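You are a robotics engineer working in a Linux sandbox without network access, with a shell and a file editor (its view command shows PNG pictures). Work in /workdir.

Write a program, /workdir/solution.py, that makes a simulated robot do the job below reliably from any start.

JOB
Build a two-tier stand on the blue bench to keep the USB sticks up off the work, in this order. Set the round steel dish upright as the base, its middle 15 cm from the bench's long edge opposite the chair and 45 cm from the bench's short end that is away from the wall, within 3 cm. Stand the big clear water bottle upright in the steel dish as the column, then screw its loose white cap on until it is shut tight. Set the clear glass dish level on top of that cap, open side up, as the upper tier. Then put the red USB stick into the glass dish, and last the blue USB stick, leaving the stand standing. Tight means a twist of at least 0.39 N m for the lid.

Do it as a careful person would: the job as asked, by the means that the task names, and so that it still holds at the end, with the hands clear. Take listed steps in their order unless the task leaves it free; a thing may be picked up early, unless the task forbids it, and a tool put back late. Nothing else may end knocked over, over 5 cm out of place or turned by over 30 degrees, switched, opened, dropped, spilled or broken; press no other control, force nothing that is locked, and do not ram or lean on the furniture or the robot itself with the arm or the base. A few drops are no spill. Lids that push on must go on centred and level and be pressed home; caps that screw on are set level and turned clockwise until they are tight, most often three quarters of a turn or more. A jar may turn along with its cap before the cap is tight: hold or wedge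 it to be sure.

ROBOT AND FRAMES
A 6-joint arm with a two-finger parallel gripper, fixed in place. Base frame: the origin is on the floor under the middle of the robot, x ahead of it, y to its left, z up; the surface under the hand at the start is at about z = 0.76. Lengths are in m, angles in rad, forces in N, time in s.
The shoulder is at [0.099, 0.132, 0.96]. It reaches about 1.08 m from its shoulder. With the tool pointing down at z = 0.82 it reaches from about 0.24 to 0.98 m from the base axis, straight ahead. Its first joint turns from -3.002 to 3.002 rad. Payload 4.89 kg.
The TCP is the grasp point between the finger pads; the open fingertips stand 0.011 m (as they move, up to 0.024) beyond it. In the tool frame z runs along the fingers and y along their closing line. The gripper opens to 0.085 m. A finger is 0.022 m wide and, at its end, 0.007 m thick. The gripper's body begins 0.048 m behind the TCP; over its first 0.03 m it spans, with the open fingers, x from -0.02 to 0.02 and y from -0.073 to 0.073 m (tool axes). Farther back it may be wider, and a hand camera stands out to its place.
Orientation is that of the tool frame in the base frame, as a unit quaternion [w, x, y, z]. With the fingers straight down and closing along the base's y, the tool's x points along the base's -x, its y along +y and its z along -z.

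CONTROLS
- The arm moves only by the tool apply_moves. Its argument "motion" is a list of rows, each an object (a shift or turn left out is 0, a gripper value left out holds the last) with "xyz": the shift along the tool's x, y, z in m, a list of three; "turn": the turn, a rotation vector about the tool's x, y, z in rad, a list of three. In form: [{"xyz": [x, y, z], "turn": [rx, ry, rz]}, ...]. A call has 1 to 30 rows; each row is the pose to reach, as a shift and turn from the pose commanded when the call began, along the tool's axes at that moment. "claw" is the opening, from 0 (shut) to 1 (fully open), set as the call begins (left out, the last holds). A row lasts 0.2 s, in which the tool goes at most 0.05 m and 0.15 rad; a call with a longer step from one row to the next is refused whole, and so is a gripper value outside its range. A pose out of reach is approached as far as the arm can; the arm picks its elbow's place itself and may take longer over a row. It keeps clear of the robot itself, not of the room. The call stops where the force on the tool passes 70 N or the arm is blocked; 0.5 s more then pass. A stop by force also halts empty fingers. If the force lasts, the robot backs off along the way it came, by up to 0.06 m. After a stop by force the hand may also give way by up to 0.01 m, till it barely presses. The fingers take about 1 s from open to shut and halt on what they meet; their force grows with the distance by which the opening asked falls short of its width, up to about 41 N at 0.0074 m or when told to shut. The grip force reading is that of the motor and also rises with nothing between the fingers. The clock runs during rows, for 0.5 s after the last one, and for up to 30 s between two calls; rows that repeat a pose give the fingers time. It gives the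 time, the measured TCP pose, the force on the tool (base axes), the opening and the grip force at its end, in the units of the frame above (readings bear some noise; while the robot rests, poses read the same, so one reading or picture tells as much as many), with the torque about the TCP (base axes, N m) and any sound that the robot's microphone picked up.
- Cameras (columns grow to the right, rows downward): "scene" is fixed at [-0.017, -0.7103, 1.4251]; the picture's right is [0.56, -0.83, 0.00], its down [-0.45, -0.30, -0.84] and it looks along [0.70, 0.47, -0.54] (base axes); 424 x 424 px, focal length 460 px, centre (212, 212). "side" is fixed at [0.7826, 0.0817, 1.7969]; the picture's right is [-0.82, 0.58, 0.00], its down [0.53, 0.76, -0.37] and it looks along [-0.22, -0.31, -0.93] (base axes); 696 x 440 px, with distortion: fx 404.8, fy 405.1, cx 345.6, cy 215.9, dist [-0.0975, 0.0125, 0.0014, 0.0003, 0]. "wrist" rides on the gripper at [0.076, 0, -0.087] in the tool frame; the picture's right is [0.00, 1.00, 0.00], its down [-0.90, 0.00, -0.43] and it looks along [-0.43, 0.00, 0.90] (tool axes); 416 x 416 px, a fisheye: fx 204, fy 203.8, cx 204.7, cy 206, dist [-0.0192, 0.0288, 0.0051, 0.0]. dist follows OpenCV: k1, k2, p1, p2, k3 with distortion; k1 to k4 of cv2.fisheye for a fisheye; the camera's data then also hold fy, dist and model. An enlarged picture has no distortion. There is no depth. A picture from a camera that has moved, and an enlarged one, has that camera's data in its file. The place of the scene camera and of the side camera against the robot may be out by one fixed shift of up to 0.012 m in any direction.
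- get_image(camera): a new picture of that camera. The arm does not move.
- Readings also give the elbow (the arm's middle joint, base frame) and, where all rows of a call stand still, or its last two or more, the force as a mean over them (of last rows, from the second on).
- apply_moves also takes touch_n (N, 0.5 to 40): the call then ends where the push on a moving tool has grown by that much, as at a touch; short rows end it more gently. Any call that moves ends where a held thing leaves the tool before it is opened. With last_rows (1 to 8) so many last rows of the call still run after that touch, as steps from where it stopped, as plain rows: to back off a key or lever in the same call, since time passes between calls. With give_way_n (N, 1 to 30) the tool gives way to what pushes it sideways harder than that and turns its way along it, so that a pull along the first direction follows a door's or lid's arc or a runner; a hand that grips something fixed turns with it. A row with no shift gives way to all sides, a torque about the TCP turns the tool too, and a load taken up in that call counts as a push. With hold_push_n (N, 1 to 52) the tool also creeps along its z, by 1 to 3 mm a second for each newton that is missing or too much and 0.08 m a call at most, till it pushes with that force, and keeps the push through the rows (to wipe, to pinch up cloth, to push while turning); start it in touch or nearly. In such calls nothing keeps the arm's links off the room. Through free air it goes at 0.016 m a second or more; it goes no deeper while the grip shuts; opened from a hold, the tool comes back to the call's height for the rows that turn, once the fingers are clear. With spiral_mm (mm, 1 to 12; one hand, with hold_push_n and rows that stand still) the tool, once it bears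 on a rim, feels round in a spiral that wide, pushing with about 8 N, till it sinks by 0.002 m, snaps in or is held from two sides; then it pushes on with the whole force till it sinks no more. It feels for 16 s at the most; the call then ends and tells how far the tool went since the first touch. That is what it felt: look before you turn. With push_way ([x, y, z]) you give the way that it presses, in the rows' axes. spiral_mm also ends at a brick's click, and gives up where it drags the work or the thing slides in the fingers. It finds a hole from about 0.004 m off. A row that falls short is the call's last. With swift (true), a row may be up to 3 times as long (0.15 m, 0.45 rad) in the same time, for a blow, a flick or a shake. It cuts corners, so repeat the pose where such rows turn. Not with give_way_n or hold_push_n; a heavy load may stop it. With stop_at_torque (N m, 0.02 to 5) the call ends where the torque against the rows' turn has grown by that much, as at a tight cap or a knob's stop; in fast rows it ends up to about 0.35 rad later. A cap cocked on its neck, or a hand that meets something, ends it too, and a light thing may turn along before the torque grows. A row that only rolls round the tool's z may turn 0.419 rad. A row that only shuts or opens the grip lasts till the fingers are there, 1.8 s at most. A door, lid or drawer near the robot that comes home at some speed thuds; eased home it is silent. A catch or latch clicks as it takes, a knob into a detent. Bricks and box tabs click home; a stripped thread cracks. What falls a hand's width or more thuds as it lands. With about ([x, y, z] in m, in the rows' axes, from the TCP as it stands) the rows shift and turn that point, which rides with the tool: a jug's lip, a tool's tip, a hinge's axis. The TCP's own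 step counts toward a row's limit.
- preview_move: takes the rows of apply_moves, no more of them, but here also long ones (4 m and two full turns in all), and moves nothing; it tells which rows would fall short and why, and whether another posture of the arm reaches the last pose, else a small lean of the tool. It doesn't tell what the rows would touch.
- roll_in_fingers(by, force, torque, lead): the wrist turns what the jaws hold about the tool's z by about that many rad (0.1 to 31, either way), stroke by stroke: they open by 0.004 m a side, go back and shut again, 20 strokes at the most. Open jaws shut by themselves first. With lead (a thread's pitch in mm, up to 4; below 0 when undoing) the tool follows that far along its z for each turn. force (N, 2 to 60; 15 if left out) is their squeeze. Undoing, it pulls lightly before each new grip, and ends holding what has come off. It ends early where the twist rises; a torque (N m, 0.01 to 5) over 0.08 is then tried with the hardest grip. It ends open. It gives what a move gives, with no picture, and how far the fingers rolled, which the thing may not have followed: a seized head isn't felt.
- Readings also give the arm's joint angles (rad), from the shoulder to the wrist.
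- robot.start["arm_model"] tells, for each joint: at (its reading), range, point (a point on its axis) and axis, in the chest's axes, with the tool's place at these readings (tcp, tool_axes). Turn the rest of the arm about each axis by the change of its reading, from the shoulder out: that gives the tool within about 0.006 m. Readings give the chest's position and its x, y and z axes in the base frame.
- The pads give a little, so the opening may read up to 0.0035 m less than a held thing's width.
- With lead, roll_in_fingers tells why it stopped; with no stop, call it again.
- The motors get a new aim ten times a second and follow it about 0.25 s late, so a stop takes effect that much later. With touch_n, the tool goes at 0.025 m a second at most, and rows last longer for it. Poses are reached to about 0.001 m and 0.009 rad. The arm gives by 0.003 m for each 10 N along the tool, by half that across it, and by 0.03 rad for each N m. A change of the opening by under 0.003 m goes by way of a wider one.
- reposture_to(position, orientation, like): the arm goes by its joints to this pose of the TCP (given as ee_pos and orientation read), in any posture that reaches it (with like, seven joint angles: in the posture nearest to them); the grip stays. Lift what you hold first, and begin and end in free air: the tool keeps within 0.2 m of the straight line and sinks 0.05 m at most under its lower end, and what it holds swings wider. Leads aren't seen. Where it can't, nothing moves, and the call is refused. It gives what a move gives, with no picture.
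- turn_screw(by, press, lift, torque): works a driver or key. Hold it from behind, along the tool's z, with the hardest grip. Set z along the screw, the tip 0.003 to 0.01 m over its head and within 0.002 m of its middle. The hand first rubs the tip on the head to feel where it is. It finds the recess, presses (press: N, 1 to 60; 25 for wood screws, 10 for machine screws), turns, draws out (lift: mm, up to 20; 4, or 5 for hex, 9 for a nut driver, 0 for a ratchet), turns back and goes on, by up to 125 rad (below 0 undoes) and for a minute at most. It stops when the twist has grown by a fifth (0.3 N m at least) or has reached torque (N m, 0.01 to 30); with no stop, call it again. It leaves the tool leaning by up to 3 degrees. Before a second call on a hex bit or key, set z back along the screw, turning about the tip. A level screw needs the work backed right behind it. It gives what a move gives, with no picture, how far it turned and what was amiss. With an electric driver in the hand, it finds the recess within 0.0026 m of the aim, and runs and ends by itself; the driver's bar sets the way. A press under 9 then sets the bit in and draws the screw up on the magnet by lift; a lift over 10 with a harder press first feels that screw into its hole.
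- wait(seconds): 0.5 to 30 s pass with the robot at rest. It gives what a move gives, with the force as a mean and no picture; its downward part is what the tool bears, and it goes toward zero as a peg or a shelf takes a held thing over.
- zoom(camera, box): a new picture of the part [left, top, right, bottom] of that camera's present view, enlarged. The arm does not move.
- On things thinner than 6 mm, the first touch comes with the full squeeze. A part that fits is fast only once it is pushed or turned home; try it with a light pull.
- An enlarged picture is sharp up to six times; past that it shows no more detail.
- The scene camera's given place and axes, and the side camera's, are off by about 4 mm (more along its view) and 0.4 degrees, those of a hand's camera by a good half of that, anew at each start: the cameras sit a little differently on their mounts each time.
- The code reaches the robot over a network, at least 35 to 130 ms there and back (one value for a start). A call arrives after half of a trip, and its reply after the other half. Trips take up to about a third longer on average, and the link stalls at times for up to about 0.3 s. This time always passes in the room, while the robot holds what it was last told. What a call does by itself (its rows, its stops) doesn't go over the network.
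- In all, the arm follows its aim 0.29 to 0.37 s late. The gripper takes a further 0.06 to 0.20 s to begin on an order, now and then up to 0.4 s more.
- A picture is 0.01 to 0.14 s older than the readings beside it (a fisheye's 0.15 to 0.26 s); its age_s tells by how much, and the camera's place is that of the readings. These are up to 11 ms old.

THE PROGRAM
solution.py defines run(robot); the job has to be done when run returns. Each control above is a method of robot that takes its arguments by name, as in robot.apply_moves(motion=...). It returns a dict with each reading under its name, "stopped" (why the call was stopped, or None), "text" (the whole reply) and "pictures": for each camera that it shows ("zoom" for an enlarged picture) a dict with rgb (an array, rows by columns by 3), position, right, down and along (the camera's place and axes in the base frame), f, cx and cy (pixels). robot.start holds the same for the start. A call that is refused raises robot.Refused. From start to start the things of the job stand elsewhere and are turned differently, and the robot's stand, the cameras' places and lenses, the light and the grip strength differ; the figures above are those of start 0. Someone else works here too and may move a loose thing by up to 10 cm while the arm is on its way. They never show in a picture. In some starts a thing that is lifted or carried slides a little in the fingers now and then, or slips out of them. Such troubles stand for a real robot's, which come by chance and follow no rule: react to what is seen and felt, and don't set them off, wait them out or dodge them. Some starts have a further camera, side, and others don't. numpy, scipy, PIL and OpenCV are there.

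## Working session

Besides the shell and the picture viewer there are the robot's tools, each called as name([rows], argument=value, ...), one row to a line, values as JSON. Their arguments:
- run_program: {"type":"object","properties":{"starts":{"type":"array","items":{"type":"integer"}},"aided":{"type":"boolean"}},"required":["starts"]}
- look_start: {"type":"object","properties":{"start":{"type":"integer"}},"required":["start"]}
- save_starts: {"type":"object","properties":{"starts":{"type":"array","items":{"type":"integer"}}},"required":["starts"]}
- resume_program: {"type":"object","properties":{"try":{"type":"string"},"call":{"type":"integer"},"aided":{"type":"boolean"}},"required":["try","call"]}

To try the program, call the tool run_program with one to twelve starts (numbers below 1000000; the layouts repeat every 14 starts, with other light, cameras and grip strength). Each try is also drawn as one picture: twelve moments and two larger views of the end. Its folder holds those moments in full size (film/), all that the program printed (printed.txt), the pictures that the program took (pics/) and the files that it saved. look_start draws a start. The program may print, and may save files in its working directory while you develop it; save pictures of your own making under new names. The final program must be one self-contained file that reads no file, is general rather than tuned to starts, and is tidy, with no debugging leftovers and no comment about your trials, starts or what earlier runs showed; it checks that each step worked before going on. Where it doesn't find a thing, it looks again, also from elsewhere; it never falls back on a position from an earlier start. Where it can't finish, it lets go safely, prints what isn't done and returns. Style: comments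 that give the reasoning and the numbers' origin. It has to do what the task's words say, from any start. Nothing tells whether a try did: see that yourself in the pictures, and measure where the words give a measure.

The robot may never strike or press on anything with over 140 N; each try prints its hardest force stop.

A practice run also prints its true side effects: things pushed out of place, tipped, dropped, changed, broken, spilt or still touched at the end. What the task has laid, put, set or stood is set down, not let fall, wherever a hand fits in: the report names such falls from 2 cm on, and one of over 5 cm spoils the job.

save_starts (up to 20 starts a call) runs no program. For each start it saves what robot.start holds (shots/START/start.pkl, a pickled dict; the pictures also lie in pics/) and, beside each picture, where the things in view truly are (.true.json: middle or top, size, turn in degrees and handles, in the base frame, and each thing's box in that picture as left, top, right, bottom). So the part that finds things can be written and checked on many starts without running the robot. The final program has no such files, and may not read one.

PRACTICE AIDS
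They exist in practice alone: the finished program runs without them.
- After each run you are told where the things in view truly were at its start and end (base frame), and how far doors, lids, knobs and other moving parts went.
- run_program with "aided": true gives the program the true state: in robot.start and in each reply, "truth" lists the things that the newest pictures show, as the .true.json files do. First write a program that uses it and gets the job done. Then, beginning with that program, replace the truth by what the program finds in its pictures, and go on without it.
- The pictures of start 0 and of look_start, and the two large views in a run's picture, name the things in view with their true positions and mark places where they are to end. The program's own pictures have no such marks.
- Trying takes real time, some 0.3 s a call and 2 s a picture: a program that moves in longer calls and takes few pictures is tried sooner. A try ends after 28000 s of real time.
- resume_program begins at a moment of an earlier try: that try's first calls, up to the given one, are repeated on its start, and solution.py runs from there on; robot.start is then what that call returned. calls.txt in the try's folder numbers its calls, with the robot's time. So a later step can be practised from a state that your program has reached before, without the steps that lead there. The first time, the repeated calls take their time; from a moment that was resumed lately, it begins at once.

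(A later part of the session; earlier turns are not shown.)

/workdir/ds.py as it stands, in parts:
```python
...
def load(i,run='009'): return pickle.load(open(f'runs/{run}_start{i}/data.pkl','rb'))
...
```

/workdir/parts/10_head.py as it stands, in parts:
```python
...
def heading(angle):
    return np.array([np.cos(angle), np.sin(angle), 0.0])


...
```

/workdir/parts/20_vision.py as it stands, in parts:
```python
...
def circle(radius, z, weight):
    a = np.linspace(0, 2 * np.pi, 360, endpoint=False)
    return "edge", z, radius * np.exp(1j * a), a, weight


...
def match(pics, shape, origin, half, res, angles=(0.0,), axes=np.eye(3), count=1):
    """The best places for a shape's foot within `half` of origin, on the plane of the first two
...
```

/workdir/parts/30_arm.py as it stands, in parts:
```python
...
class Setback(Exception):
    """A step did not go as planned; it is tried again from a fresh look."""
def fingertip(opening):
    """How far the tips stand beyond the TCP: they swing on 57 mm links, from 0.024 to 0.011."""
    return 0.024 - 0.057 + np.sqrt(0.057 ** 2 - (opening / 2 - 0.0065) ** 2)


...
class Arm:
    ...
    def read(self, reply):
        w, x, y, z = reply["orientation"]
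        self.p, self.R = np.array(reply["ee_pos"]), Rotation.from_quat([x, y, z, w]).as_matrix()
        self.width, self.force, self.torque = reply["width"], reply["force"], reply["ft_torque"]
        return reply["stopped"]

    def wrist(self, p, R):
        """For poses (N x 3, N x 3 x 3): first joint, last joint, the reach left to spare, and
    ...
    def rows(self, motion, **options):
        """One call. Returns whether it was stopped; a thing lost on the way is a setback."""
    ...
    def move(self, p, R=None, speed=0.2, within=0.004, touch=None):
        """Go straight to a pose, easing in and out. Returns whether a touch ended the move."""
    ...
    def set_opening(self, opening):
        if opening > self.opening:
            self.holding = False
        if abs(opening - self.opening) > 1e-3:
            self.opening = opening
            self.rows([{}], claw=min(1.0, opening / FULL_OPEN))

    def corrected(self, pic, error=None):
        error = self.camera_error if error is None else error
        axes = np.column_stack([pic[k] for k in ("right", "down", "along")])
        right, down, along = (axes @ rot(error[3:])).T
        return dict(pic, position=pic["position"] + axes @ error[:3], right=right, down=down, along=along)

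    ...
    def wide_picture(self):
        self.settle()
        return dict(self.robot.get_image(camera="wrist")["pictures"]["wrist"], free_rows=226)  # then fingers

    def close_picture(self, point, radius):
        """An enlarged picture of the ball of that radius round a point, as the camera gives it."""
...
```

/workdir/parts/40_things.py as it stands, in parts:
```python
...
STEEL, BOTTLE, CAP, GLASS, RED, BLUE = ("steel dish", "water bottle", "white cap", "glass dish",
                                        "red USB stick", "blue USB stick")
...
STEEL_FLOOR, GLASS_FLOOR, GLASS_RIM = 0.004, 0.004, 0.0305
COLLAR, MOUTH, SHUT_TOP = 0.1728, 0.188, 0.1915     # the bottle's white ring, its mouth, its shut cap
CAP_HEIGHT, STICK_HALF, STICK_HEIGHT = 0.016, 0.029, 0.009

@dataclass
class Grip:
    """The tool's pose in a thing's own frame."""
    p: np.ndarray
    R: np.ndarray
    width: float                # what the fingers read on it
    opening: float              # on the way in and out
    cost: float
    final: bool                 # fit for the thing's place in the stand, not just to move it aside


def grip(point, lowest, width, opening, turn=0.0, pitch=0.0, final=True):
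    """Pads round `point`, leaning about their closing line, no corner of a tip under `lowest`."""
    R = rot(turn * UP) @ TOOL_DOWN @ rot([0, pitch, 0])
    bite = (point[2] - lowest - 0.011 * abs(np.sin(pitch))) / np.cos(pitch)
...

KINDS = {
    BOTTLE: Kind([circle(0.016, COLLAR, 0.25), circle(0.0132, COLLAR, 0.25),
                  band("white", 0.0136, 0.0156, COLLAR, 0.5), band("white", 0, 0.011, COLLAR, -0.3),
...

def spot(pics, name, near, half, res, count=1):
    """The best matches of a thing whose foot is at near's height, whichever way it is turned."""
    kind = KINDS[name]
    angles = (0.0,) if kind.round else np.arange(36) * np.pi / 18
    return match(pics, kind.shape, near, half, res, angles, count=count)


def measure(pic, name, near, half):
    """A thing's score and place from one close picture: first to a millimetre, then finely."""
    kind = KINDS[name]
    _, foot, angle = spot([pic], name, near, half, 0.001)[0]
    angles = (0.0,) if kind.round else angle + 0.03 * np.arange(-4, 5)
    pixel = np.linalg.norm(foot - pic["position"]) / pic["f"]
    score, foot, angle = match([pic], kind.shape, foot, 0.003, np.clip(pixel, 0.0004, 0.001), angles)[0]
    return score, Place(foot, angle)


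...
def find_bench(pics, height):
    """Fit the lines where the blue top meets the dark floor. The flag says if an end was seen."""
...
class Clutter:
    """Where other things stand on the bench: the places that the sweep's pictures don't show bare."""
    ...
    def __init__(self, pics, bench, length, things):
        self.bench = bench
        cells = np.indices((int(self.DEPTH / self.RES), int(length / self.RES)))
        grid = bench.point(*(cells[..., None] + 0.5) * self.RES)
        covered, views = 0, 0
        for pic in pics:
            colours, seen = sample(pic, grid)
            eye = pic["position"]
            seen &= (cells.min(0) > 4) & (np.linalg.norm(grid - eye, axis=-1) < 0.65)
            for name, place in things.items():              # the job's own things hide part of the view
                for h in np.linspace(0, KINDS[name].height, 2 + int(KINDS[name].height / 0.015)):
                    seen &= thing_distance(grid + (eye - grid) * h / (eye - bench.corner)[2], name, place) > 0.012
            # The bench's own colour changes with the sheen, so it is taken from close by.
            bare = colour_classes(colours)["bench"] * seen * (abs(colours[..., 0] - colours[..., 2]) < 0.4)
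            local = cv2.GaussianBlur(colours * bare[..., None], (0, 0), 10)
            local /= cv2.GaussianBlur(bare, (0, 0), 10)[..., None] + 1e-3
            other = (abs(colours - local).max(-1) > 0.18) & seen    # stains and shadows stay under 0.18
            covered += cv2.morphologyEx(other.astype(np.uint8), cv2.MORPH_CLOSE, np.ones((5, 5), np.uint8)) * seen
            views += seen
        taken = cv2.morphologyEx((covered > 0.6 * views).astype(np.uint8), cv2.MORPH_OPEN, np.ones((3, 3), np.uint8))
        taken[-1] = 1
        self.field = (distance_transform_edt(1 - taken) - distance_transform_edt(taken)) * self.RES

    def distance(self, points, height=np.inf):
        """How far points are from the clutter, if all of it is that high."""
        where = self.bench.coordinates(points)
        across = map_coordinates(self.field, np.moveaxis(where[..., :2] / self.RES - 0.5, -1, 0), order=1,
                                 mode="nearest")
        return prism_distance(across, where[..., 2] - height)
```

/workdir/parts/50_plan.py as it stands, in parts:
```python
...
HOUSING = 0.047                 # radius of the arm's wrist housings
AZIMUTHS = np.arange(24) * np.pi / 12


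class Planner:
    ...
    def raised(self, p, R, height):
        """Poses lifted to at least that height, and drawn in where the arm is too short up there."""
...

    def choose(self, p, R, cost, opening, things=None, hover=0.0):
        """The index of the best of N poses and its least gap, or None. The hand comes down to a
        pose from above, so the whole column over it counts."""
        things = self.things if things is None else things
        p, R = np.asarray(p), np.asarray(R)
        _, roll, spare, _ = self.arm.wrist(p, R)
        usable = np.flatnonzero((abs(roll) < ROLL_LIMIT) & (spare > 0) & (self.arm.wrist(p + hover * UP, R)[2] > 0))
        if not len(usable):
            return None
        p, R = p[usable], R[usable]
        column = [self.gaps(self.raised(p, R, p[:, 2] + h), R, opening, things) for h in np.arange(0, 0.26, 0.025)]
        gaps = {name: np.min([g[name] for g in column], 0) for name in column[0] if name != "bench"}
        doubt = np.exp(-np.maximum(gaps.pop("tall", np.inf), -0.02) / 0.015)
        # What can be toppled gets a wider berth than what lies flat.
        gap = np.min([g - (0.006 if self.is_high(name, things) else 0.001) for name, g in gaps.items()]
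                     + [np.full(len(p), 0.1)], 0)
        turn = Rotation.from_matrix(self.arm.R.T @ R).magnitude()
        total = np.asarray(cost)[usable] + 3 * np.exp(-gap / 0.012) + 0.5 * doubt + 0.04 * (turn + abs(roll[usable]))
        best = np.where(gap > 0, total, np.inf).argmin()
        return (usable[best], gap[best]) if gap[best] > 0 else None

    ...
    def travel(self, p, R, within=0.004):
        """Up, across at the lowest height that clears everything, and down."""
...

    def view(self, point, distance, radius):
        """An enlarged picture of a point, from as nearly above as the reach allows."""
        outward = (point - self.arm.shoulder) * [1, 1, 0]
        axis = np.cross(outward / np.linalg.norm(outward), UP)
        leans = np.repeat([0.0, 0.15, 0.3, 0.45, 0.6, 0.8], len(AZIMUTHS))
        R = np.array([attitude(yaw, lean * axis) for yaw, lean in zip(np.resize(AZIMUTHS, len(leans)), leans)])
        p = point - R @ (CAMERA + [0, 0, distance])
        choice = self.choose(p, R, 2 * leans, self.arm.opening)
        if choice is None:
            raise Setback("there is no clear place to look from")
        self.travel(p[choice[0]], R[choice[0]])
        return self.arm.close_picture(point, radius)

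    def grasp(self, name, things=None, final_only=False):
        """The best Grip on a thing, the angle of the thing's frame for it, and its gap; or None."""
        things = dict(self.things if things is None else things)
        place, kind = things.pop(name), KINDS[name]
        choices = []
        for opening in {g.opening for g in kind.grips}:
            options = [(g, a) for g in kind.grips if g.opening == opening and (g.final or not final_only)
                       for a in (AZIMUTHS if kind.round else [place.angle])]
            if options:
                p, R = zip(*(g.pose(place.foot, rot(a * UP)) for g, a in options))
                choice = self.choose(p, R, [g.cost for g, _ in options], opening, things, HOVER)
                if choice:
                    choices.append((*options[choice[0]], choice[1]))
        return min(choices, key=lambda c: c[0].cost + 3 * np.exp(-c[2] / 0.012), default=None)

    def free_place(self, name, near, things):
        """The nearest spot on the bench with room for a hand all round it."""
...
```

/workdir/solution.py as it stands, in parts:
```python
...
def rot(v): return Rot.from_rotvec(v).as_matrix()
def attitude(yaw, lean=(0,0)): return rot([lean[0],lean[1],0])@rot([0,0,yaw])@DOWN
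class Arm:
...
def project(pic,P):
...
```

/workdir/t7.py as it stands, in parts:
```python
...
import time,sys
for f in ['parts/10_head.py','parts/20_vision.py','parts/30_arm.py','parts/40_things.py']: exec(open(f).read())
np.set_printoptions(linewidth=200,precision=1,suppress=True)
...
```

```bash
cd /workdir; python - <<'E'
s=open('parts/40_things.py').read()
s=s.replace('''    final: bool                 # fit for the thing's place in the stand, not just to move it aside
''','''    final: bool                 # fit for the thing's place in the stand, not just to move it aside

    def pose(self, foot, turn):
        """The tool's pose when the thing has this foot and rotation."""
        return foot + turn @ self.p, turn @ self.R
''')
s=s.replace('''def spot(pics, name, near, half, res, count=1):
    """The best matches of a thing whose foot is at near's height, whichever way it is turned."""
    kind = KINDS[name]
    angles = (0.0,) if kind.round else np.arange(36) * np.pi / 18
    return match(pics, kind.shape, near, half, res, angles, count=count)


def measure(pic, name, near, half):
    """A thing's score and place from one close picture: first to a millimetre, then finely."""
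    kind = KINDS[name]
    _, foot, angle = spot([pic], name, near, half, 0.001)[0]
    angles = (0.0,) if kind.round else angle + 0.03 * np.arange(-4, 5)
    pixel = np.linalg.norm(foot - pic["position"]) / pic["f"]
    score, foot, angle = match([pic], kind.shape, foot, 0.003, np.clip(pixel, 0.0004, 0.001), angles)[0]
    return score, Place(foot, angle)
''','''def spot(pics, name, near, half, res, count=1, shape=None):
    """The best matches of a thing whose foot is at near's height, whichever way it is turned."""
    angles = (0.0,) if KINDS[name].round else np.arange(36) * np.pi / 18
    found = match(pics, shape or KINDS[name].shape, near, half, res, angles, count=count)
    return [(score, Place(foot, angle)) for score, foot, angle in found]


def refine(pic, name, place, shape=None):
    """A match's score and place again, as finely as the picture allows."""
    angles = (0.0,) if KINDS[name].round else place.angle + 0.03 * np.arange(-4, 5)
    res = np.clip(np.linalg.norm(place.foot - pic["position"]) / pic["f"], 0.0003, 0.001)
    score, foot, angle = match([pic], shape or KINDS[name].shape, place.foot, 0.003, res, angles)[0]
    return score, Place(foot, angle)
''')
s=s.replace("for name, place in things.items():              # the job's own","for name, place in things:                      # the job's own")
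open('parts/40_things.py','w').write(s)

s=open('parts/50_plan.py').read()
s=s.replace("AZIMUTHS = np.arange(24) * np.pi / 12\n","AZIMUTHS = np.arange(24) * np.pi / 12\nHOVER = 0.07                    # over a grasp; from there the fingers don't hide the thing\n")
a=s.index("    def view(self"); b=s.index("    def grasp(self")
s=s[:a]+'''    def view(self, point, distance, radius, yaws=AZIMUTHS):
        """An enlarged picture of a point, from as nearly above as the reach allows."""
        outward = (point - self.arm.shoulder) * [1, 1, 0]
        axis = np.cross(outward / np.linalg.norm(outward), UP)
        leans = np.repeat([0.0, 0.15, 0.3, 0.45, 0.6, 0.8], len(yaws))
        R = np.array([attitude(yaw, lean * axis) for yaw, lean in zip(np.resize(yaws, len(leans)), leans)])
        self.go_to_best(point - R @ (CAMERA + distance * UP), R, 2 * leans)
        return self.arm.close_picture(point, radius)

    def go_to_best(self, p, R, cost):
        choice = self.choose(p, R, cost, self.arm.opening)
        if choice is None:
            raise Setback("there is no clear place to look from")
        self.travel(p[choice[0]], R[choice[0]])

'''+s[b:]
s=s.replace("def choose(self, p, R, cost, opening, things=None, hover=0.0):","def choose(self, p, R, cost, opening, things=None, hover=0.0):")
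s=s.replace("total = np.asarray(cost)[usable]","total = np.broadcast_to(cost, len(roll))[usable]")
open('parts/50_plan.py','w').write(s)
E
cat > parts/60_job.py <<'E'


# ------------------------------------------------------------------------------------- the job

GOAL = (0.15, 0.45)             # from the long edge and from the short end
ORDER = (STEEL, BOTTLE, CAP, GLASS, RED, BLUE)


class Job(Planner):
    def __init__(self, robot):
        super().__init__(Arm(robot))
        self.bench = None
        self.built = []         # the things that have their place in the stand
        self.leads = {}         # name: where the last sweep saw something like it
        self.origin = None      # where the held thing was taken from

    # Finding things

    def find_corner(self):
        """Look down ahead and to either side until the bench's edge and free end are seen."""
        pics, trouble = [], Setback("the bench's free end is not in view")
        for x, y in ((0.72, 0.1), (0.68, 0.4), (0.68, -0.4), (0.45, 0.0), (0.9, 0.0)):
            self.view(np.array([x, y, self.level]), 0.4, 0.2, yaws=[0.0])
            pics.append(self.arm.wide_picture())
            try:
                self.bench, end_seen = find_bench(pics, self.level)
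                if end_seen:
                    return
            except Setback as setback:
                trouble = setback
        raise trouble

    def sweep(self):
        """Wide and enlarged pictures along the bench, as far as the arm can take things from."""
        wide, close = [], []
        yaw = np.arctan2(self.bench.axes[1, 0], self.bench.axes[0, 0])
        for along in np.arange(0.1, 2.0, 0.18):
            point = self.bench.point(0.14, along)
            if np.linalg.norm((point - self.arm.shoulder)[:2]) < 1.1:
                close.append(self.view(point, 0.34, 0.21, yaws=[yaw]))
                wide.append(self.arm.wide_picture())
                length = along + 0.15
        return wide, close, length

    def gather_leads(self, close, length, names):
        corners = np.array([self.bench.point(i, a) for i in (-0.02, 0.33) for a in (0.0, length)])
        middle, half = corners.mean(0), np.ptp(corners, axis=0)[:2] / 2
        pics = [self.arm.corrected(pic) for pic in close]
        for name in names:
            self.leads[name] = [place for _, place in spot(pics, name, middle, half, 0.0015, count=3)]

    def survey(self):
        self.things, self.clutter = {}, None
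        self.arm.set_opening(FULL_OPEN)
        self.find_corner()
        wide, close, length = self.sweep()
        self.gather_leads(close, length, [BOTTLE])
        self.find(BOTTLE)
        self.calibrate()
        wide = [self.arm.corrected(pic) for pic in wide]
        self.bench, end_seen = find_bench(wide, self.level)
        if not end_seen:
            raise Setback("the bench's free end is not in view")
        self.gather_leads(close, length, ORDER)
        for name in sorted(set(ORDER) - {BOTTLE}, key=lambda n: self.leads[n][0].foot[1]):
            self.find(name)
        swept = [(name, self.leads[name][0]) for name in ORDER]
        self.clutter = Clutter(wide, self.bench, length, swept + list(self.things.items()))

    def calibrate(self):
        """The camera sits a few mm off its given place, and the cap fits its neck to half a mm.
        So the bottle's ring is viewed from all round, and the camera's error and the ring's place
        are fitted together. The ring's height also gives the bench's."""
        arm, shape = self.arm, KINDS[BOTTLE].shape
        ring = self.things[BOTTLE].foot + COLLAR * UP
        outward = np.arctan2(ring[1], ring[0] - arm.shoulder[0])
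        pics = []
        for offset, yaw, lean in (((0.04, 0, 0.13), 1.3, 0), ((0, 0, 0.06), 1.3, 0), ((0.02, 0.02, 0.065), 1.3, 0.4),
                                  ((0, 0, 0.06), 0, 0), ((0, 0, 0.06), -1.8, 0), ((0.02, -0.02, 0.065), -1.8, -0.4),
                                  ((0.04, 0, 0.13), -1.8, 0)):
            R = attitude(outward + yaw, lean * heading(outward))
            arm.move(ring - R @ offset, R)
            pics.append(arm.close_picture(ring, 0.04))
        fit = np.r_[arm.camera_error, ring]
        for half in (0.014, 0.003):
            views = [arm.corrected(pic, fit[:6]) for pic in pics]
            found = [match([view], shape, fit[6:] - COLLAR * UP, half, 0.0003)[0] for view in views]
            pixels = [project(view, foot + COLLAR * UP) for view, (_, foot, _) in zip(views, found)]

            def misfit(x):
                """In units of 0.2 mm at the ring, and of the camera's stated error."""
                off = [(project(arm.corrected(pic, x[:6]), x[6:]) - pixel) * np.linalg.norm(x[6:] - pic["position"])
                       / pic["f"] / 0.0002 for pic, pixel in zip(pics, pixels)]
                return np.r_[np.ravel(off), x[:3] / 0.002, x[3:6] / 0.003]

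            result = least_squares(misfit, fit, x_scale=0.001)
            fit = result.x
        note("calibration", fit[:3] * 1e3, fit[6:], abs(result.fun[:-6]).max() * 0.2, [f[0] for f in found])
        if abs(result.fun[:-6]).max() > 4 or min(score for score, _, _ in found) < 0.35:
            raise Setback("the bottle did not stay put while it was measured")
        arm.camera_error, self.level = fit[:6], fit[8] - COLLAR
        self.things[BOTTLE] = Place(fit[6:] - COLLAR * UP)

    def measure(self, name, pic, near, half, shape=None, accept=None):
        """Note the thing's place if the picture shows it within `half` of near."""
        pic = self.arm.corrected(pic)
        for _, place in spot([pic], name, near, half, 0.001, count=3 if half > 0.03 else 1, shape=shape):
            score, place = refine(pic, name, place, shape)
            note("measure", name, score, place.foot, place.angle)
            # The bottle's clear foot looks like the glass dish, a tin's lid like the cap.
            mistaken = half > 0.03 and (self.clutter and self.clutter.distance(place.foot[None])[0] < 0 or name != BOTTLE
                                        and BOTTLE in self.things
                                        and np.linalg.norm((self.things[BOTTLE].foot - place.foot)[:2]) < 0.03)
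            if score > (accept or KINDS[name].accept) and not mistaken:
                self.things[name] = place
                return True
        return False

    def find(self, name):
        """Look for a loose thing where it was, then at each lead, then along the bench again."""
        top = (COLLAR if name == BOTTLE else 0.0) * UP
        for swept in (False, True):
            places = [self.things[name]] if name in self.things and not swept else []
            for place in places + self.leads.get(name, []):
                near = np.r_[place.foot[:2], self.level]
                if self.measure(name, self.view(near + top, 0.25, 0.17), near, 0.125):
                    return
            if not swept:
                self.gather_leads(*self.sweep()[1:], [name])
        raise Setback(f"the {name} is nowhere to be seen")

    def inspect(self, name, half=0.008, **options):
        """Measure a thing of the stand from above, close up."""
        foot, kind = self.things[name].foot, KINDS[name]
        pic = self.view(foot + kind.height * UP, 0.08, kind.radius + 0.02 + half)
        return self.measure(name, pic, foot, half, **options)

    # Taking and setting down

    def take(self, name):
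        arm, kind = self.arm, KINDS[name]
        self.find(name)
        choice = self.grasp(name)
        if choice is None:
            raise Setback(f"there is no room to take the {name}")
        held, angle, gap = choice
        note("grasp", name, held.cost, held.final, angle, gap)
        planned = self.things[name]
        p, R = held.pose(planned.foot, rot(angle * UP))
        arm.set_opening(held.opening)
        self.travel(p + HOVER * UP, R)
        pic = arm.close_picture(planned.foot + kind.height * UP, kind.radius + 0.025)
        if not self.measure(name, pic, planned.foot, 0.006):
            raise Setback(f"the {name} is no longer where it was")
        place = self.things[name]
        angle += place.angle - planned.angle
        if np.linalg.norm(place.foot - planned.foot) > 0.005 or np.cos(place.angle - planned.angle) < 0.98:
            raise Setback(f"the {name} has been moved")
        p, R = held.pose(place.foot, rot(angle * UP))
        arm.move(p + 0.045 * UP, R, within=0.0005)
        if arm.move(p, R, 0.025, within=0.0004, touch=4) and arm.p[2] > p[2] + 0.003:
            raise Setback(f"a finger landed on the {name}")
        arm.set_opening(0.0)
        note("shut", name, arm.width)
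        if arm.width < 0.0012 or abs(arm.width - held.width) > 0.005:
            raise Setback(f"the fingers missed the {name}")
        self.origin, self.load, arm.holding = self.things.pop(name), (name, held), True
        arm.move(arm.p + 0.015 * UP, R, 0.05)
        return held.final

    def look_in_hand(self):
        """Measure where the held thing sits in the fingers."""
        arm, (name, held) = self.arm, self.load
        turn = arm.R @ held.R.T
        foot, kind = arm.p - turn @ held.p, KINDS[name]
        pic = arm.corrected(arm.close_picture(foot + kind.height * turn[:, 2], kind.radius + 0.015))
        score, seen, _ = match([pic], kind.shape, foot, (0.008, 0.002), 0.0003, axes=turn)[0]
        note("in hand", name, score, turn.T @ (seen - foot) * 1e3, arm.width)
        self.load = name, replace(held, p=held.p - turn.T @ (seen - foot) * [1, 0, 0])

    def look_past_load(self, support, height, cost=0.0, **options):
        """Hold the load beside its support, with its foot at that height, and measure the support."""
        arm, (name, held) = self.arm, self.load
        foot = self.things[support].foot
        p, R = map(np.array, zip(*(held.pose(np.r_[foot[:2], height], rot(a * UP)) for a in AZIMUTHS)))
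        aside = R[:, :, 0] * [1, 1, 0]
        p -= (KINDS[name].radius + KINDS[support].radius + 0.015) * aside / np.linalg.norm(aside, axis=1)[:, None]
        self.go_to_best(p, R, cost * arm.wrist(p, R)[1])
        pic = arm.close_picture(foot + KINDS[support].height * UP, KINDS[support].radius + 0.02)
        if not self.measure(support, pic, foot, 0.008, **options):
            raise Setback(f"the {support} is no longer where it was")
        return self.things[support].foot

    def placing(self, foot, turns, cost=0.0):
        """The best pose of the tool that puts the load's foot there, in one of these rotations."""
        name, held = self.load
        p, R = map(np.array, zip(*(held.pose(f, turn) for f, turn in zip(np.broadcast_to(foot, (len(turns), 3)), turns))))
        others = {n: place for n, place in self.things.items() if n not in self.built or foot.ndim == 1 and
                  np.linalg.norm((place.foot - foot)[:2]) > 0.03}
        choice = self.choose(p, R, cost, held.opening, others, 0.04)
        if choice is None:
            raise Setback(f"there is no room to set the {name} down")
        return p[choice[0]], R[choice[0]], choice[0]

    def lower(self, p, R, slack=0.008):
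        """Down until the load touches. Returns how far above the expected height that was."""
        arm = self.arm
        if not (arm.move(p + slack * UP, R, 0.025, within=0.0003, touch=4)
                or arm.move(p - 0.012 * UP, R, 0.005, touch=2.5)):
            raise Setback("the thing found nothing to stand on")
        note("touch", (arm.p - p) * 1e3, arm.force, arm.torque)
        return arm.p[2] - p[2]

    def let_go(self, opening=None, rise=0.05):
        arm, (name, held) = self.arm, self.load
        turn = arm.R @ held.R.T
        self.things[name] = Place(arm.p - turn @ held.p, np.arctan2(turn[1, 0], turn[0, 0]))
        self.load = None
        arm.set_opening(opening or held.opening)
        arm.move(self.raised(arm.p[None], arm.R[None], arm.p[2] + rise)[0], speed=0.06)

    def set_on_bench(self, foot):
        name = self.load[0]
        p, R, _ = self.placing(foot, [rot(a * UP) for a in AZIMUTHS])
        self.travel(p + 0.025 * UP, R)
        self.lower(p, R)
        self.let_go()
        self.things[name].foot[2] = self.level

    def set_aside(self, things):
        self.set_on_bench(self.free_place(self.load[0], self.origin.foot, things))

    def take_for_stand(self, name):
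        """Where only an awkward grip is free, the thing is first moved into the open with it."""
        if not self.take(name):
            self.set_aside(self.things)
            raise Setback(f"the {name} had to be moved first")

    # The steps

    def make_room(self):
        """Move aside what lies on the stand's place, or so near that the finished stand would be
        in the hand's way."""
        goal = self.bench.point(*GOAL)
        stand = {"base": Place(goal), "column": Place(goal), "tier": Place(goal + (STEEL_FLOOR + SHUT_TOP) * UP)}
        for name in ORDER[1:]:
            future = {**self.things, **stand}
            if np.linalg.norm(self.things[name].foot - goal) < KINDS[name].radius + (0.055 if name == BOTTLE else 0.085):
                self.take(name)
                self.set_aside(future)

    def set_base(self):
        goal = self.bench.point(*GOAL)
        self.take(STEEL)
        self.set_on_bench(goal)
        self.find(STEEL)
        if np.linalg.norm(self.things[STEEL].foot - goal) > 0.008:
            raise Setback("the steel dish is off its place")

    def stand_bottle(self):
        self.take_for_stand(BOTTLE)
        dish = self.look_past_load(STEEL, self.level + 0.04)
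        self.look_in_hand()
        p, R, _ = self.placing(dish + STEEL_FLOOR * UP, [rot(a * UP) for a in AZIMUTHS])
        self.travel(p + 0.03 * UP, R, within=0.0005)
        self.lower(p, R)
        self.let_go()
        self.things[BOTTLE].foot[2] = self.level + STEEL_FLOOR
        if not self.inspect(BOTTLE) or np.linalg.norm((self.things[BOTTLE].foot - dish)[:2]) > 0.006:
            raise Setback("the bottle is not standing in the dish")

    def screw_on_cap(self):
        arm = self.arm
        self.take_for_stand(CAP)
        mouth = self.things[BOTTLE].foot[2] + MOUTH
        foot = self.look_past_load(BOTTLE, mouth + 0.02, cost=0.3)
        self.look_in_hand()
        held = self.load[1]
        p, R = held.pose(foot + (SHUT_TOP + 0.003 - CAP_HEIGHT) * UP, self.level_turn())
        arm.move(np.r_[p[:2], arm.p[2]], R, 0.06, within=0.0005)
        for k in range(19):
            shift = 0.0 if k == 0 else (0.0007 if k < 7 else 0.0014) * heading(k * np.pi / (3 if k < 7 else 6))
            arm.move(p + shift + 0.013 * UP, R, 0.025, within=0.0002)
            if self.lower(p + shift, R, slack=0.013) < 0.003:
                break
        else:
            raise Setback("the cap would not go onto the neck")
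        seated = arm.p[2]
        arm.holding = False
        room = ROLL_LIMIT + 0.15 - arm.wrist(arm.p[None], arm.R[None])[1][0]
        motion = [{"turn": [0, 0, a]} for a in np.linspace(0, room, 30)]
        stopped = arm.rows(motion, hold_push_n=20, stop_at_torque=0.13, about=[held.p[0], 0, 0])
        note("screwed", stopped, room, arm.wrist(arm.p[None], arm.R[None])[1][0], (seated - arm.p[2]) * 1e3, arm.force, arm.torque)
        self.unload()
        self.let_go(rise=0.03)
        self.things[CAP].foot[2] = foot[2] + SHUT_TOP - CAP_HEIGHT

    def level_turn(self):
        turn = self.arm.R @ self.load[1].R.T
        return rot(np.arctan2(turn[1, 0], turn[0, 0]) * UP)

    def unload(self):
        """Take the push off; the arm gives about a mm for every 3 N."""
        for _ in range(8):
            if self.arm.force[2] < 2.5:
                break
            self.arm.rows([{"xyz": [0, 0, -0.0003 * self.arm.force[2]]}] * 2)

    def tighten_cap(self):
        arm = self.arm
        if not self.inspect(CAP):
            raise Setback("the cap is not on the bottle")
        top = self.things[CAP].foot + CAP_HEIGHT * UP
        R = np.array([attitude(a, (0, 0)) for a in AZIMUTHS])
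        p = np.tile(top + fingertip(0.022) * UP, (len(R), 1))
        arm.set_opening(0.022)
        self.go_to_best(p + 0.02 * UP, R, abs(arm.wrist(p, R)[1] + 1.5))
        self.lower(p[0], arm.R)
        arm.rows([{}] * 8, hold_push_n=52)
        for _ in range(2):
            arm.rows([{"xyz": [0, 0, 0.002]}])
        twists = []
        for _ in range(10):
            arm.rows([{"turn": [0, 0, 0.05 * i]} for i in range(1, 5)])
            twists.append(arm.torque[2])
            note("twist", arm.p, arm.force, arm.torque)
            if len(twists) > 1 and min(twists[-2:]) > 0.44:
                break
        self.unload()
        arm.move(arm.p + 0.02 * UP, speed=0.04)
        if max(twists) < 0.44:
            raise Setback("the cap is not tight")

    def set_tier(self):
        if not self.inspect(CAP):
            raise Setback("the cap is not on the bottle")
        self.things[BOTTLE].foot[:2] = self.things[STEEL].foot[:2] = self.things[CAP].foot[:2]
        self.take_for_stand(GLASS)
        top = self.look_past_load(CAP, self.things[CAP].foot[2] + CAP_HEIGHT + 0.025) + CAP_HEIGHT * UP
        self.look_in_hand()
        p, R, _ = self.placing(top, [rot(a * UP) for a in AZIMUTHS])
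        self.travel(p + 0.02 * UP, R, within=0.0005)
        self.lower(p, R)
        self.let_go()
        self.things[GLASS].foot[2] = top[2]
        if not self.inspect(GLASS, shape=GLASS_RIMS, accept=0.3):
            raise Setback("the glass dish is not on the cap")

    def put_in_stick(self, name):
        arm = self.arm
        self.take_for_stand(name)
        dish = self.look_past_load(GLASS, self.things[GLASS].foot[2] + GLASS_RIM + 0.025, shape=GLASS_RIMS, accept=0.3)
        self.look_in_hand()
        if name == RED:
            angles, lift = AZIMUTHS, 0.002
        else:
            angles, lift = self.things[RED].angle + np.pi / 2 + np.array([0, 0.2, -0.2, np.pi, np.pi + 0.2, np.pi - 0.2]), 0.004
        pitch = 0.44
        turns = np.array([rot(a * UP) @ rot([0, pitch, 0]) for a in angles])
        tip = np.array([STICK_HALF, 0, 0.002])
        feet = np.array([dish + (GLASS_FLOOR + lift) * UP + 0.0258 * heading(a) - turn @ tip for a, turn in zip(angles, turns)])
        p, R, _ = self.placing(feet, turns)
        self.travel(p + 0.04 * UP, R, within=0.0003)
        arm.move(p, R, 0.02, within=0.0004, touch=2)
        note("stick", (arm.p - p) * 1e3, arm.force)
        self.let_go(opening=0.025)
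        self.things[name].foot = dish + (GLASS_FLOOR + (name == BLUE) * STICK_HEIGHT) * UP
        self.inspect(name)

    def recover(self):
        arm = self.arm
        if self.load and not arm.holding:
            name, held = self.load
            self.things[name] = Place(np.r_[arm.p[:2], self.level])
            self.load = None
        if self.load:
            self.set_aside(self.things)
        else:
            arm.set_opening(max(arm.opening, 0.04))
            arm.move(self.raised(arm.p[None], arm.R[None], arm.p[2] + 0.05)[0], speed=0.06)

    def run(self):
        steps = [("survey", self.survey, None), ("room", self.make_room, None), ("base", self.set_base, STEEL),
                 ("bottle", self.stand_bottle, BOTTLE), ("cap", self.screw_on_cap, CAP), ("tighten", self.tighten_cap, None),
                 ("tier", self.set_tier, GLASS), ("red", lambda: self.put_in_stick(RED), RED),
                 ("blue", lambda: self.put_in_stick(BLUE), BLUE)]
        for what, step, name in steps:
            for attempt in range(4):
                try:
                    note("STEP", what)
                    step()
                    break
                except Setback as setback:
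                    print(f"{what}: {setback}")
                    self.recover()
            else:
                print("not done:", what)
                return
            if name:
                self.built.append(name)
        print("done")


def run(robot):
    Job(robot).run()
E
python - <<'E'
s=open('/workdir/parts/40_things.py').read()
s=s.replace('''KINDS = {
''','''GLASS_RIMS = [circle(0.035, GLASS_RIM, 0.35), circle(0.0318, GLASS_RIM, 0.3), circle(0.0338, 0.0045, 0.175),
              circle(0.0308, 0.0045, 0.175)]
KINDS = {
''')
s=s.replace('''

@dataclass
class Place:''','''KINDS.update(base=KINDS[STEEL], column=KINDS[BOTTLE], tier=KINDS[GLASS])


@dataclass
class Place:''')
open('/workdir/parts/40_things.py','w').write(s)
E
cat > dev.py <<'E'


# ---- development only
import pickle, traceback
LOG = []
NOTES = []
def note(*a):
    f = lambda x: np.array2string(np.asarray(x, float), precision=4, suppress_small=True, separator=',').replace(' ', '') if not isinstance(x, (str, bool, type(None))) else str(x)
    NOTES.append(f"[{len(LOG)}] " + " ".join(f(x) for x in a))

class Spy:
    def __init__(s, robot):
        s.r, s.start, s.Refused = robot, robot.start, robot.Refused
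    def __getattr__(s, n):
        def call(**kw):
            o = getattr(s.r, n)(**kw)
            LOG.append(dict(call=n, kw=kw, **{k: v for k, v in o.items()}))
            return o
        return call

_print = print
def print(*a):
    note("PRINT", " ".join(map(str, a))); _print(f"[{len(LOG)}]", *a)

_run = run
def run(robot):
    try:
        _run(Spy(robot))
    except Exception:
        _print(traceback.format_exc()[-900:])
    open('notes.txt', 'w').write("\n".join(NOTES) + "\n")
    pickle.dump(dict(start=robot.start, log=LOG), open('log.pkl', 'wb'))
E
cat > mk.sh <<'E'
cat parts/*.py dev.py > solution.py; python -m pyflakes solution.py 2>/dev/null; python -c "import solution"
E
sh mk.sh
```

```text
(no output)
```

run_program(starts=[0], aided=true)

```text
start 0: the program ran to its end; ended at 670 s after 463 calls; force stops 0; side effects: none; picture: runs/010_start0/film.png
truly, at the start (base frame, m): steel parts dish middle [0.713, -0.139, 0.768], turned -83.0 degrees; bare bench strip top [0.69, -0.6, 0.76], turned 90.0 degrees; distilled water bottle middle [0.764, 0.024, 0.854], turned -66.0 degrees; glass dish middle [0.616, -0.594, 0.775], turned -82.0 degrees; lid middle [0.67, 0.17, 0.768], turned 90.0 degrees; usb stick middle [0.682, 0.089, 0.764], turned -91.0 degrees; usb stick middle [0.79, -0.262, 0.764], turned 78.0 degrees
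truly, at the end (base frame, m): steel parts dish middle [0.71, -0.094, 0.768], turned -91.0 degrees; bare bench strip top [0.69, -0.6, 0.76], turned 90.0 degrees; distilled water bottle middle [0.711, -0.09, 0.858], turned 128.0 degrees; glass dish middle [0.712, -0.09, 0.97], turned -52.0 degrees; lid middle [0.711, -0.09, 0.947], turned -107.0 degrees; usb stick middle [0.713, -0.091, 0.964], turned -59.0 degrees; usb stick middle [0.712, -0.09, 0.973], turned -160.0 degrees; solder reel middle [0.88, -0.02, 0.772], turned 90.0 degrees; battery tester middle [0.925, -0.15, 0.767], turned 90.0 degrees; lid middle [0.87, -0.335, 0.878], turned 100.0 degrees; battery test button middle [0.959, -0.119, 0.775], slid to -0.0 (shut 0.0, open 0.002); alcohol bottle middle [0.87, -0.335, 0.821], turned 100.0 degrees; soldering station plug middle [0.875, 0.11, 0.794], turned 90.0 degrees; soldering station cord middle [0.958, 0.109, 0.781]; soldering iron rest middle [1.055, -0.035, 0.784], turned 90.0 degrees; soldering iron middle [1.055, -0.035, 0.796], turned 90.0 degrees
truly, parts that move: soldering station dial turns from 0 (shut) to 240 (open) degrees: 0 at the start, 0 to 0 on the way, 0 at the end; battery test button slides from 0 (shut) to 2 (open) mm: -0 at the start, -0 to -0 on the way, -0 at the end; straight tweezers leg turns from 0 (shut) to 2 (open) degrees: -0 at the start, -0 to -0 on the way, -0 at the end; soldering station power switch turns from -12 (shut) to 12 (open) degrees: -12 at the start, -12 to -12 on the way, -12 at the end
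[280] tighten: the cap is not tight
[463] done
```

```bash
cd /workdir; cat runs/010_start0/notes.txt | cut -c1-170
```

```text
[1] STEP survey
[44] measure water bottle 0.7427 [0.7687,0.0238,0.76] 0.
[65] calibration [0.7984,-1.3767,-2.6731] [0.7653,0.0243,0.9328] 0.2173 [0.9495,0.9393,0.898,0.869,0.9379,0.8473,0.9417]
[68] measure glass dish 0.7287 [0.6174,-0.5948,0.76] 0.
[71] measure blue USB stick 0.6738 [0.793,-0.2618,0.76] 1.3811
[74] measure steel dish 0.8742 [0.7131,-0.139,0.76] 0.
[77] measure red USB stick 0.7947 [0.6834,0.0885,0.76] 4.7213
[80] measure white cap 0.9382 [0.6711,0.1697,0.76] 0.
[80] STEP room
[80] STEP base
[83] measure steel dish 0.8698 [0.7126,-0.1389,0.76] 0.
[83] grasp steel dish 0. True 5.4978 0.1
[87] measure steel dish 0.8879 [0.7139,-0.1386,0.76] 0.
[100] shut steel dish 0.0052
[109] touch [0.1655,-0.0486,-0.5463] [0.3,0.3,0.5] [0.02,-0.05,0.02]
[114] measure steel dish 0.874 [0.7095,-0.095,0.76] 0.
[114] STEP bottle
[117] measure water bottle 0.733 [0.7661,0.0243,0.76] 0.
[117] grasp water bottle 0. True 6.0214 0.1
[121] measure water bottle 0.9437 [0.7654,0.0242,0.76] 0.
[129] shut water bottle 0.027
[134] measure steel dish 0.9274 [0.7103,-0.0955,0.76] 0.
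[136] in hand water bottle 0.5455 [-0.0091,0.6247,-0.] 0.027
[149] touch [-0.576,0.1333,-0.2921] [1.5,0.,-3.] [0.01,-0.07,-0.02]
[155] measure water bottle 0.6555 [0.7101,-0.0954,0.764] 0.
[155] STEP cap
[160] measure white cap 0.9314 [0.6716,0.1704,0.76] 0.
[160] grasp white cap 0. True 4.9742 0.0439
[164] measure white cap 0.9497 [0.6713,0.1702,0.76] 0.
[177] shut white cap 0.0316
[182] measure water bottle 0.5483 [0.7106,-0.0948,0.764] 0.
[184] in hand white cap 0.7209 [-1.5266,-1.1192,-0.] 0.0316
[203] touch [0.4452,-0.9055,8.6737] [0.8,0.1,0.4] [0.01,-0.03,0.]
[216] touch [-0.2048,-0.0117,8.7737] [-0.5,0.,0.2] [0.,0.,-0.01]
[229] touch [-0.2048,0.4883,8.7737] [0.7,0.3,0.8] [-0.02,0.01,-0.02]
[242] touch [-0.1548,0.1945,-0.8263] [0.4,0.3,-0.1] [-0.02,-0.03,0.]
[243] screwed True 5.6624 1.9676 2.8 [0.,-0.2,1.3] [-0.05,0.02,-0.02]
[245] STEP tighten
[250] measure white cap 0.958 [0.7112,-0.0957,0.9395] 0.
[261] touch [-0.2219,-0.2777,0.0543] [-0.6,-0.2,0.2] [0.02,-0.02,0.02]
[265] twist [0.7132,-0.0975,0.9736] [-1.1,-0.5,47.8] [-0.12,0.02,0.32]
[266] twist [0.7134,-0.0975,0.9736] [0.9,-2.1,47.5] [-0.16,0.06,0.34]
[267] twist [0.714,-0.0982,0.9734] [2.5,-2.7,49.7] [-0.19,0.09,0.32]
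[268] twist [0.7132,-0.0982,0.9735] [-0.2,-3.9,48.8] [-0.2,0.12,0.29]
[269] twist [0.713,-0.0987,0.9735] [-1.2,-3.7,48.] [-0.12,0.25,0.28]
[270] twist [0.7127,-0.0994,0.9735] [-2.5,-4.7,49.8] [-0.1,0.3,0.26]
[271] twist [0.713,-0.0995,0.9734] [-2.7,-5.7,48.9] [-0.14,0.34,0.16]
[272] twist [0.7119,-0.0995,0.9734] [-2.6,-5.5,49.7] [-0.04,0.35,0.18]
[273] twist [0.7115,-0.0986,0.9736] [-5.1,-4.9,50.9] [0.07,0.34,0.26]
[274] twist [0.7116,-0.0988,0.9737] [-5.5,-4.8,49.7] [0.12,0.32,0.24]
[280] PRINT tighten: the cap is not tight
[282] STEP tighten
[286] measure white cap 0.9682 [0.708,-0.0911,0.9395] 0.
[297] touch [0.2987,0.1926,0.0543] [0.3,-0.4,1.2] [-0.02,0.04,0.03]
[301] twist [0.7107,-0.0906,0.9785] [-2.3,3.5,58.1] [0.06,0.17,0.38]
[302] twist [0.7116,-0.0915,0.9782] [1.3,1.9,57.9] [-0.01,0.11,0.43]
[303] twist [0.7117,-0.092,0.978] [1.1,-0.4,56.2] [-0.17,0.1,0.41]
[304] twist [0.7114,-0.0923,0.9781] [1.1,0.4,57.2] [-0.15,0.18,0.33]
[305] twist [0.7112,-0.0923,0.9781] [-0.1,-2.9,56.9] [-0.24,0.16,0.44]
[306] twist [0.7113,-0.0923,0.9781] [-0.7,-1.1,56.9] [-0.18,0.26,0.47]
[307] twist [0.711,-0.0924,0.9784] [-1.,-1.,57.5] [-0.17,0.34,0.43]
[308] twist [0.7105,-0.0925,0.9784] [-0.3,-1.4,57.2] [-0.09,0.31,0.42]
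[309] twist [0.7103,-0.092,0.9783] [-1.7,-1.6,57.7] [0.05,0.3,0.48]
[310] twist [0.7103,-0.092,0.9782] [-3.9,-0.1,58.7] [0.17,0.23,0.48]
[315] STEP tier
[320] measure white cap 0.9464 [0.7118,-0.0901,0.9395] 0.
[323] measure glass dish 0.7204 [0.6177,-0.5947,0.76] 0.
[323] grasp glass dish 0. True 5.236 0.1
[327] measure glass dish 0.7981 [0.6176,-0.5938,0.76] 0.
[336] shut glass dish 0.0682
[342] measure white cap 0.8901 [0.7118,-0.09,0.9395] 0.
[344] in hand glass dish 0.5749 [-0.0648,0.9355,0.] 0.0682
[359] touch [-0.3673,-0.1542,0.3277] [-1.5,-0.5,0.8] [0.,0.01,-0.04]
[365] measure glass dish 0.7573 [0.7126,-0.0904,0.9555] 0.
[365] STEP red
[370] measure red USB stick 0.8131 [0.6839,0.0892,0.76] 4.7129
[370] grasp red USB stick 0. 1. 4.7129 0.0658
[374] measure red USB stick 0.8967 [0.6832,0.0887,0.76] 4.6919
[387] shut red USB stick 0.0182
[393] measure glass dish 0.896 [0.7124,-0.09,0.9555] 0.
[395] in hand red USB stick 0.8779 [0.263,1.1444,-0.] 0.0182
[409] stick [-0.1499,0.1363,0.7001] [-0.1,0.6,-0.6]
[415] measure red USB stick 0.905 [0.7136,-0.0908,0.9595] 5.2527
[415] STEP blue
[420] measure blue USB stick 0.6432 [0.7928,-0.2626,0.76] 1.3696
[420] grasp blue USB stick 0. 1. 1.3696 0.025
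[424] measure blue USB stick 0.729 [0.7904,-0.2621,0.76] 1.3483
[437] shut blue USB stick 0.0181
[443] measure glass dish 0.8744 [0.7124,-0.0899,0.9555] 0.
[445] in hand blue USB stick 0.5021 [-1.1574,-1.2573,-0.] 0.0181
[457] stick [-0.2348,-0.3031,0.1051] [0.,0.,1.4]
[463] measure blue USB stick 0.7708 [0.7128,-0.0906,0.9685] 3.5005
[463] PRINT done
```

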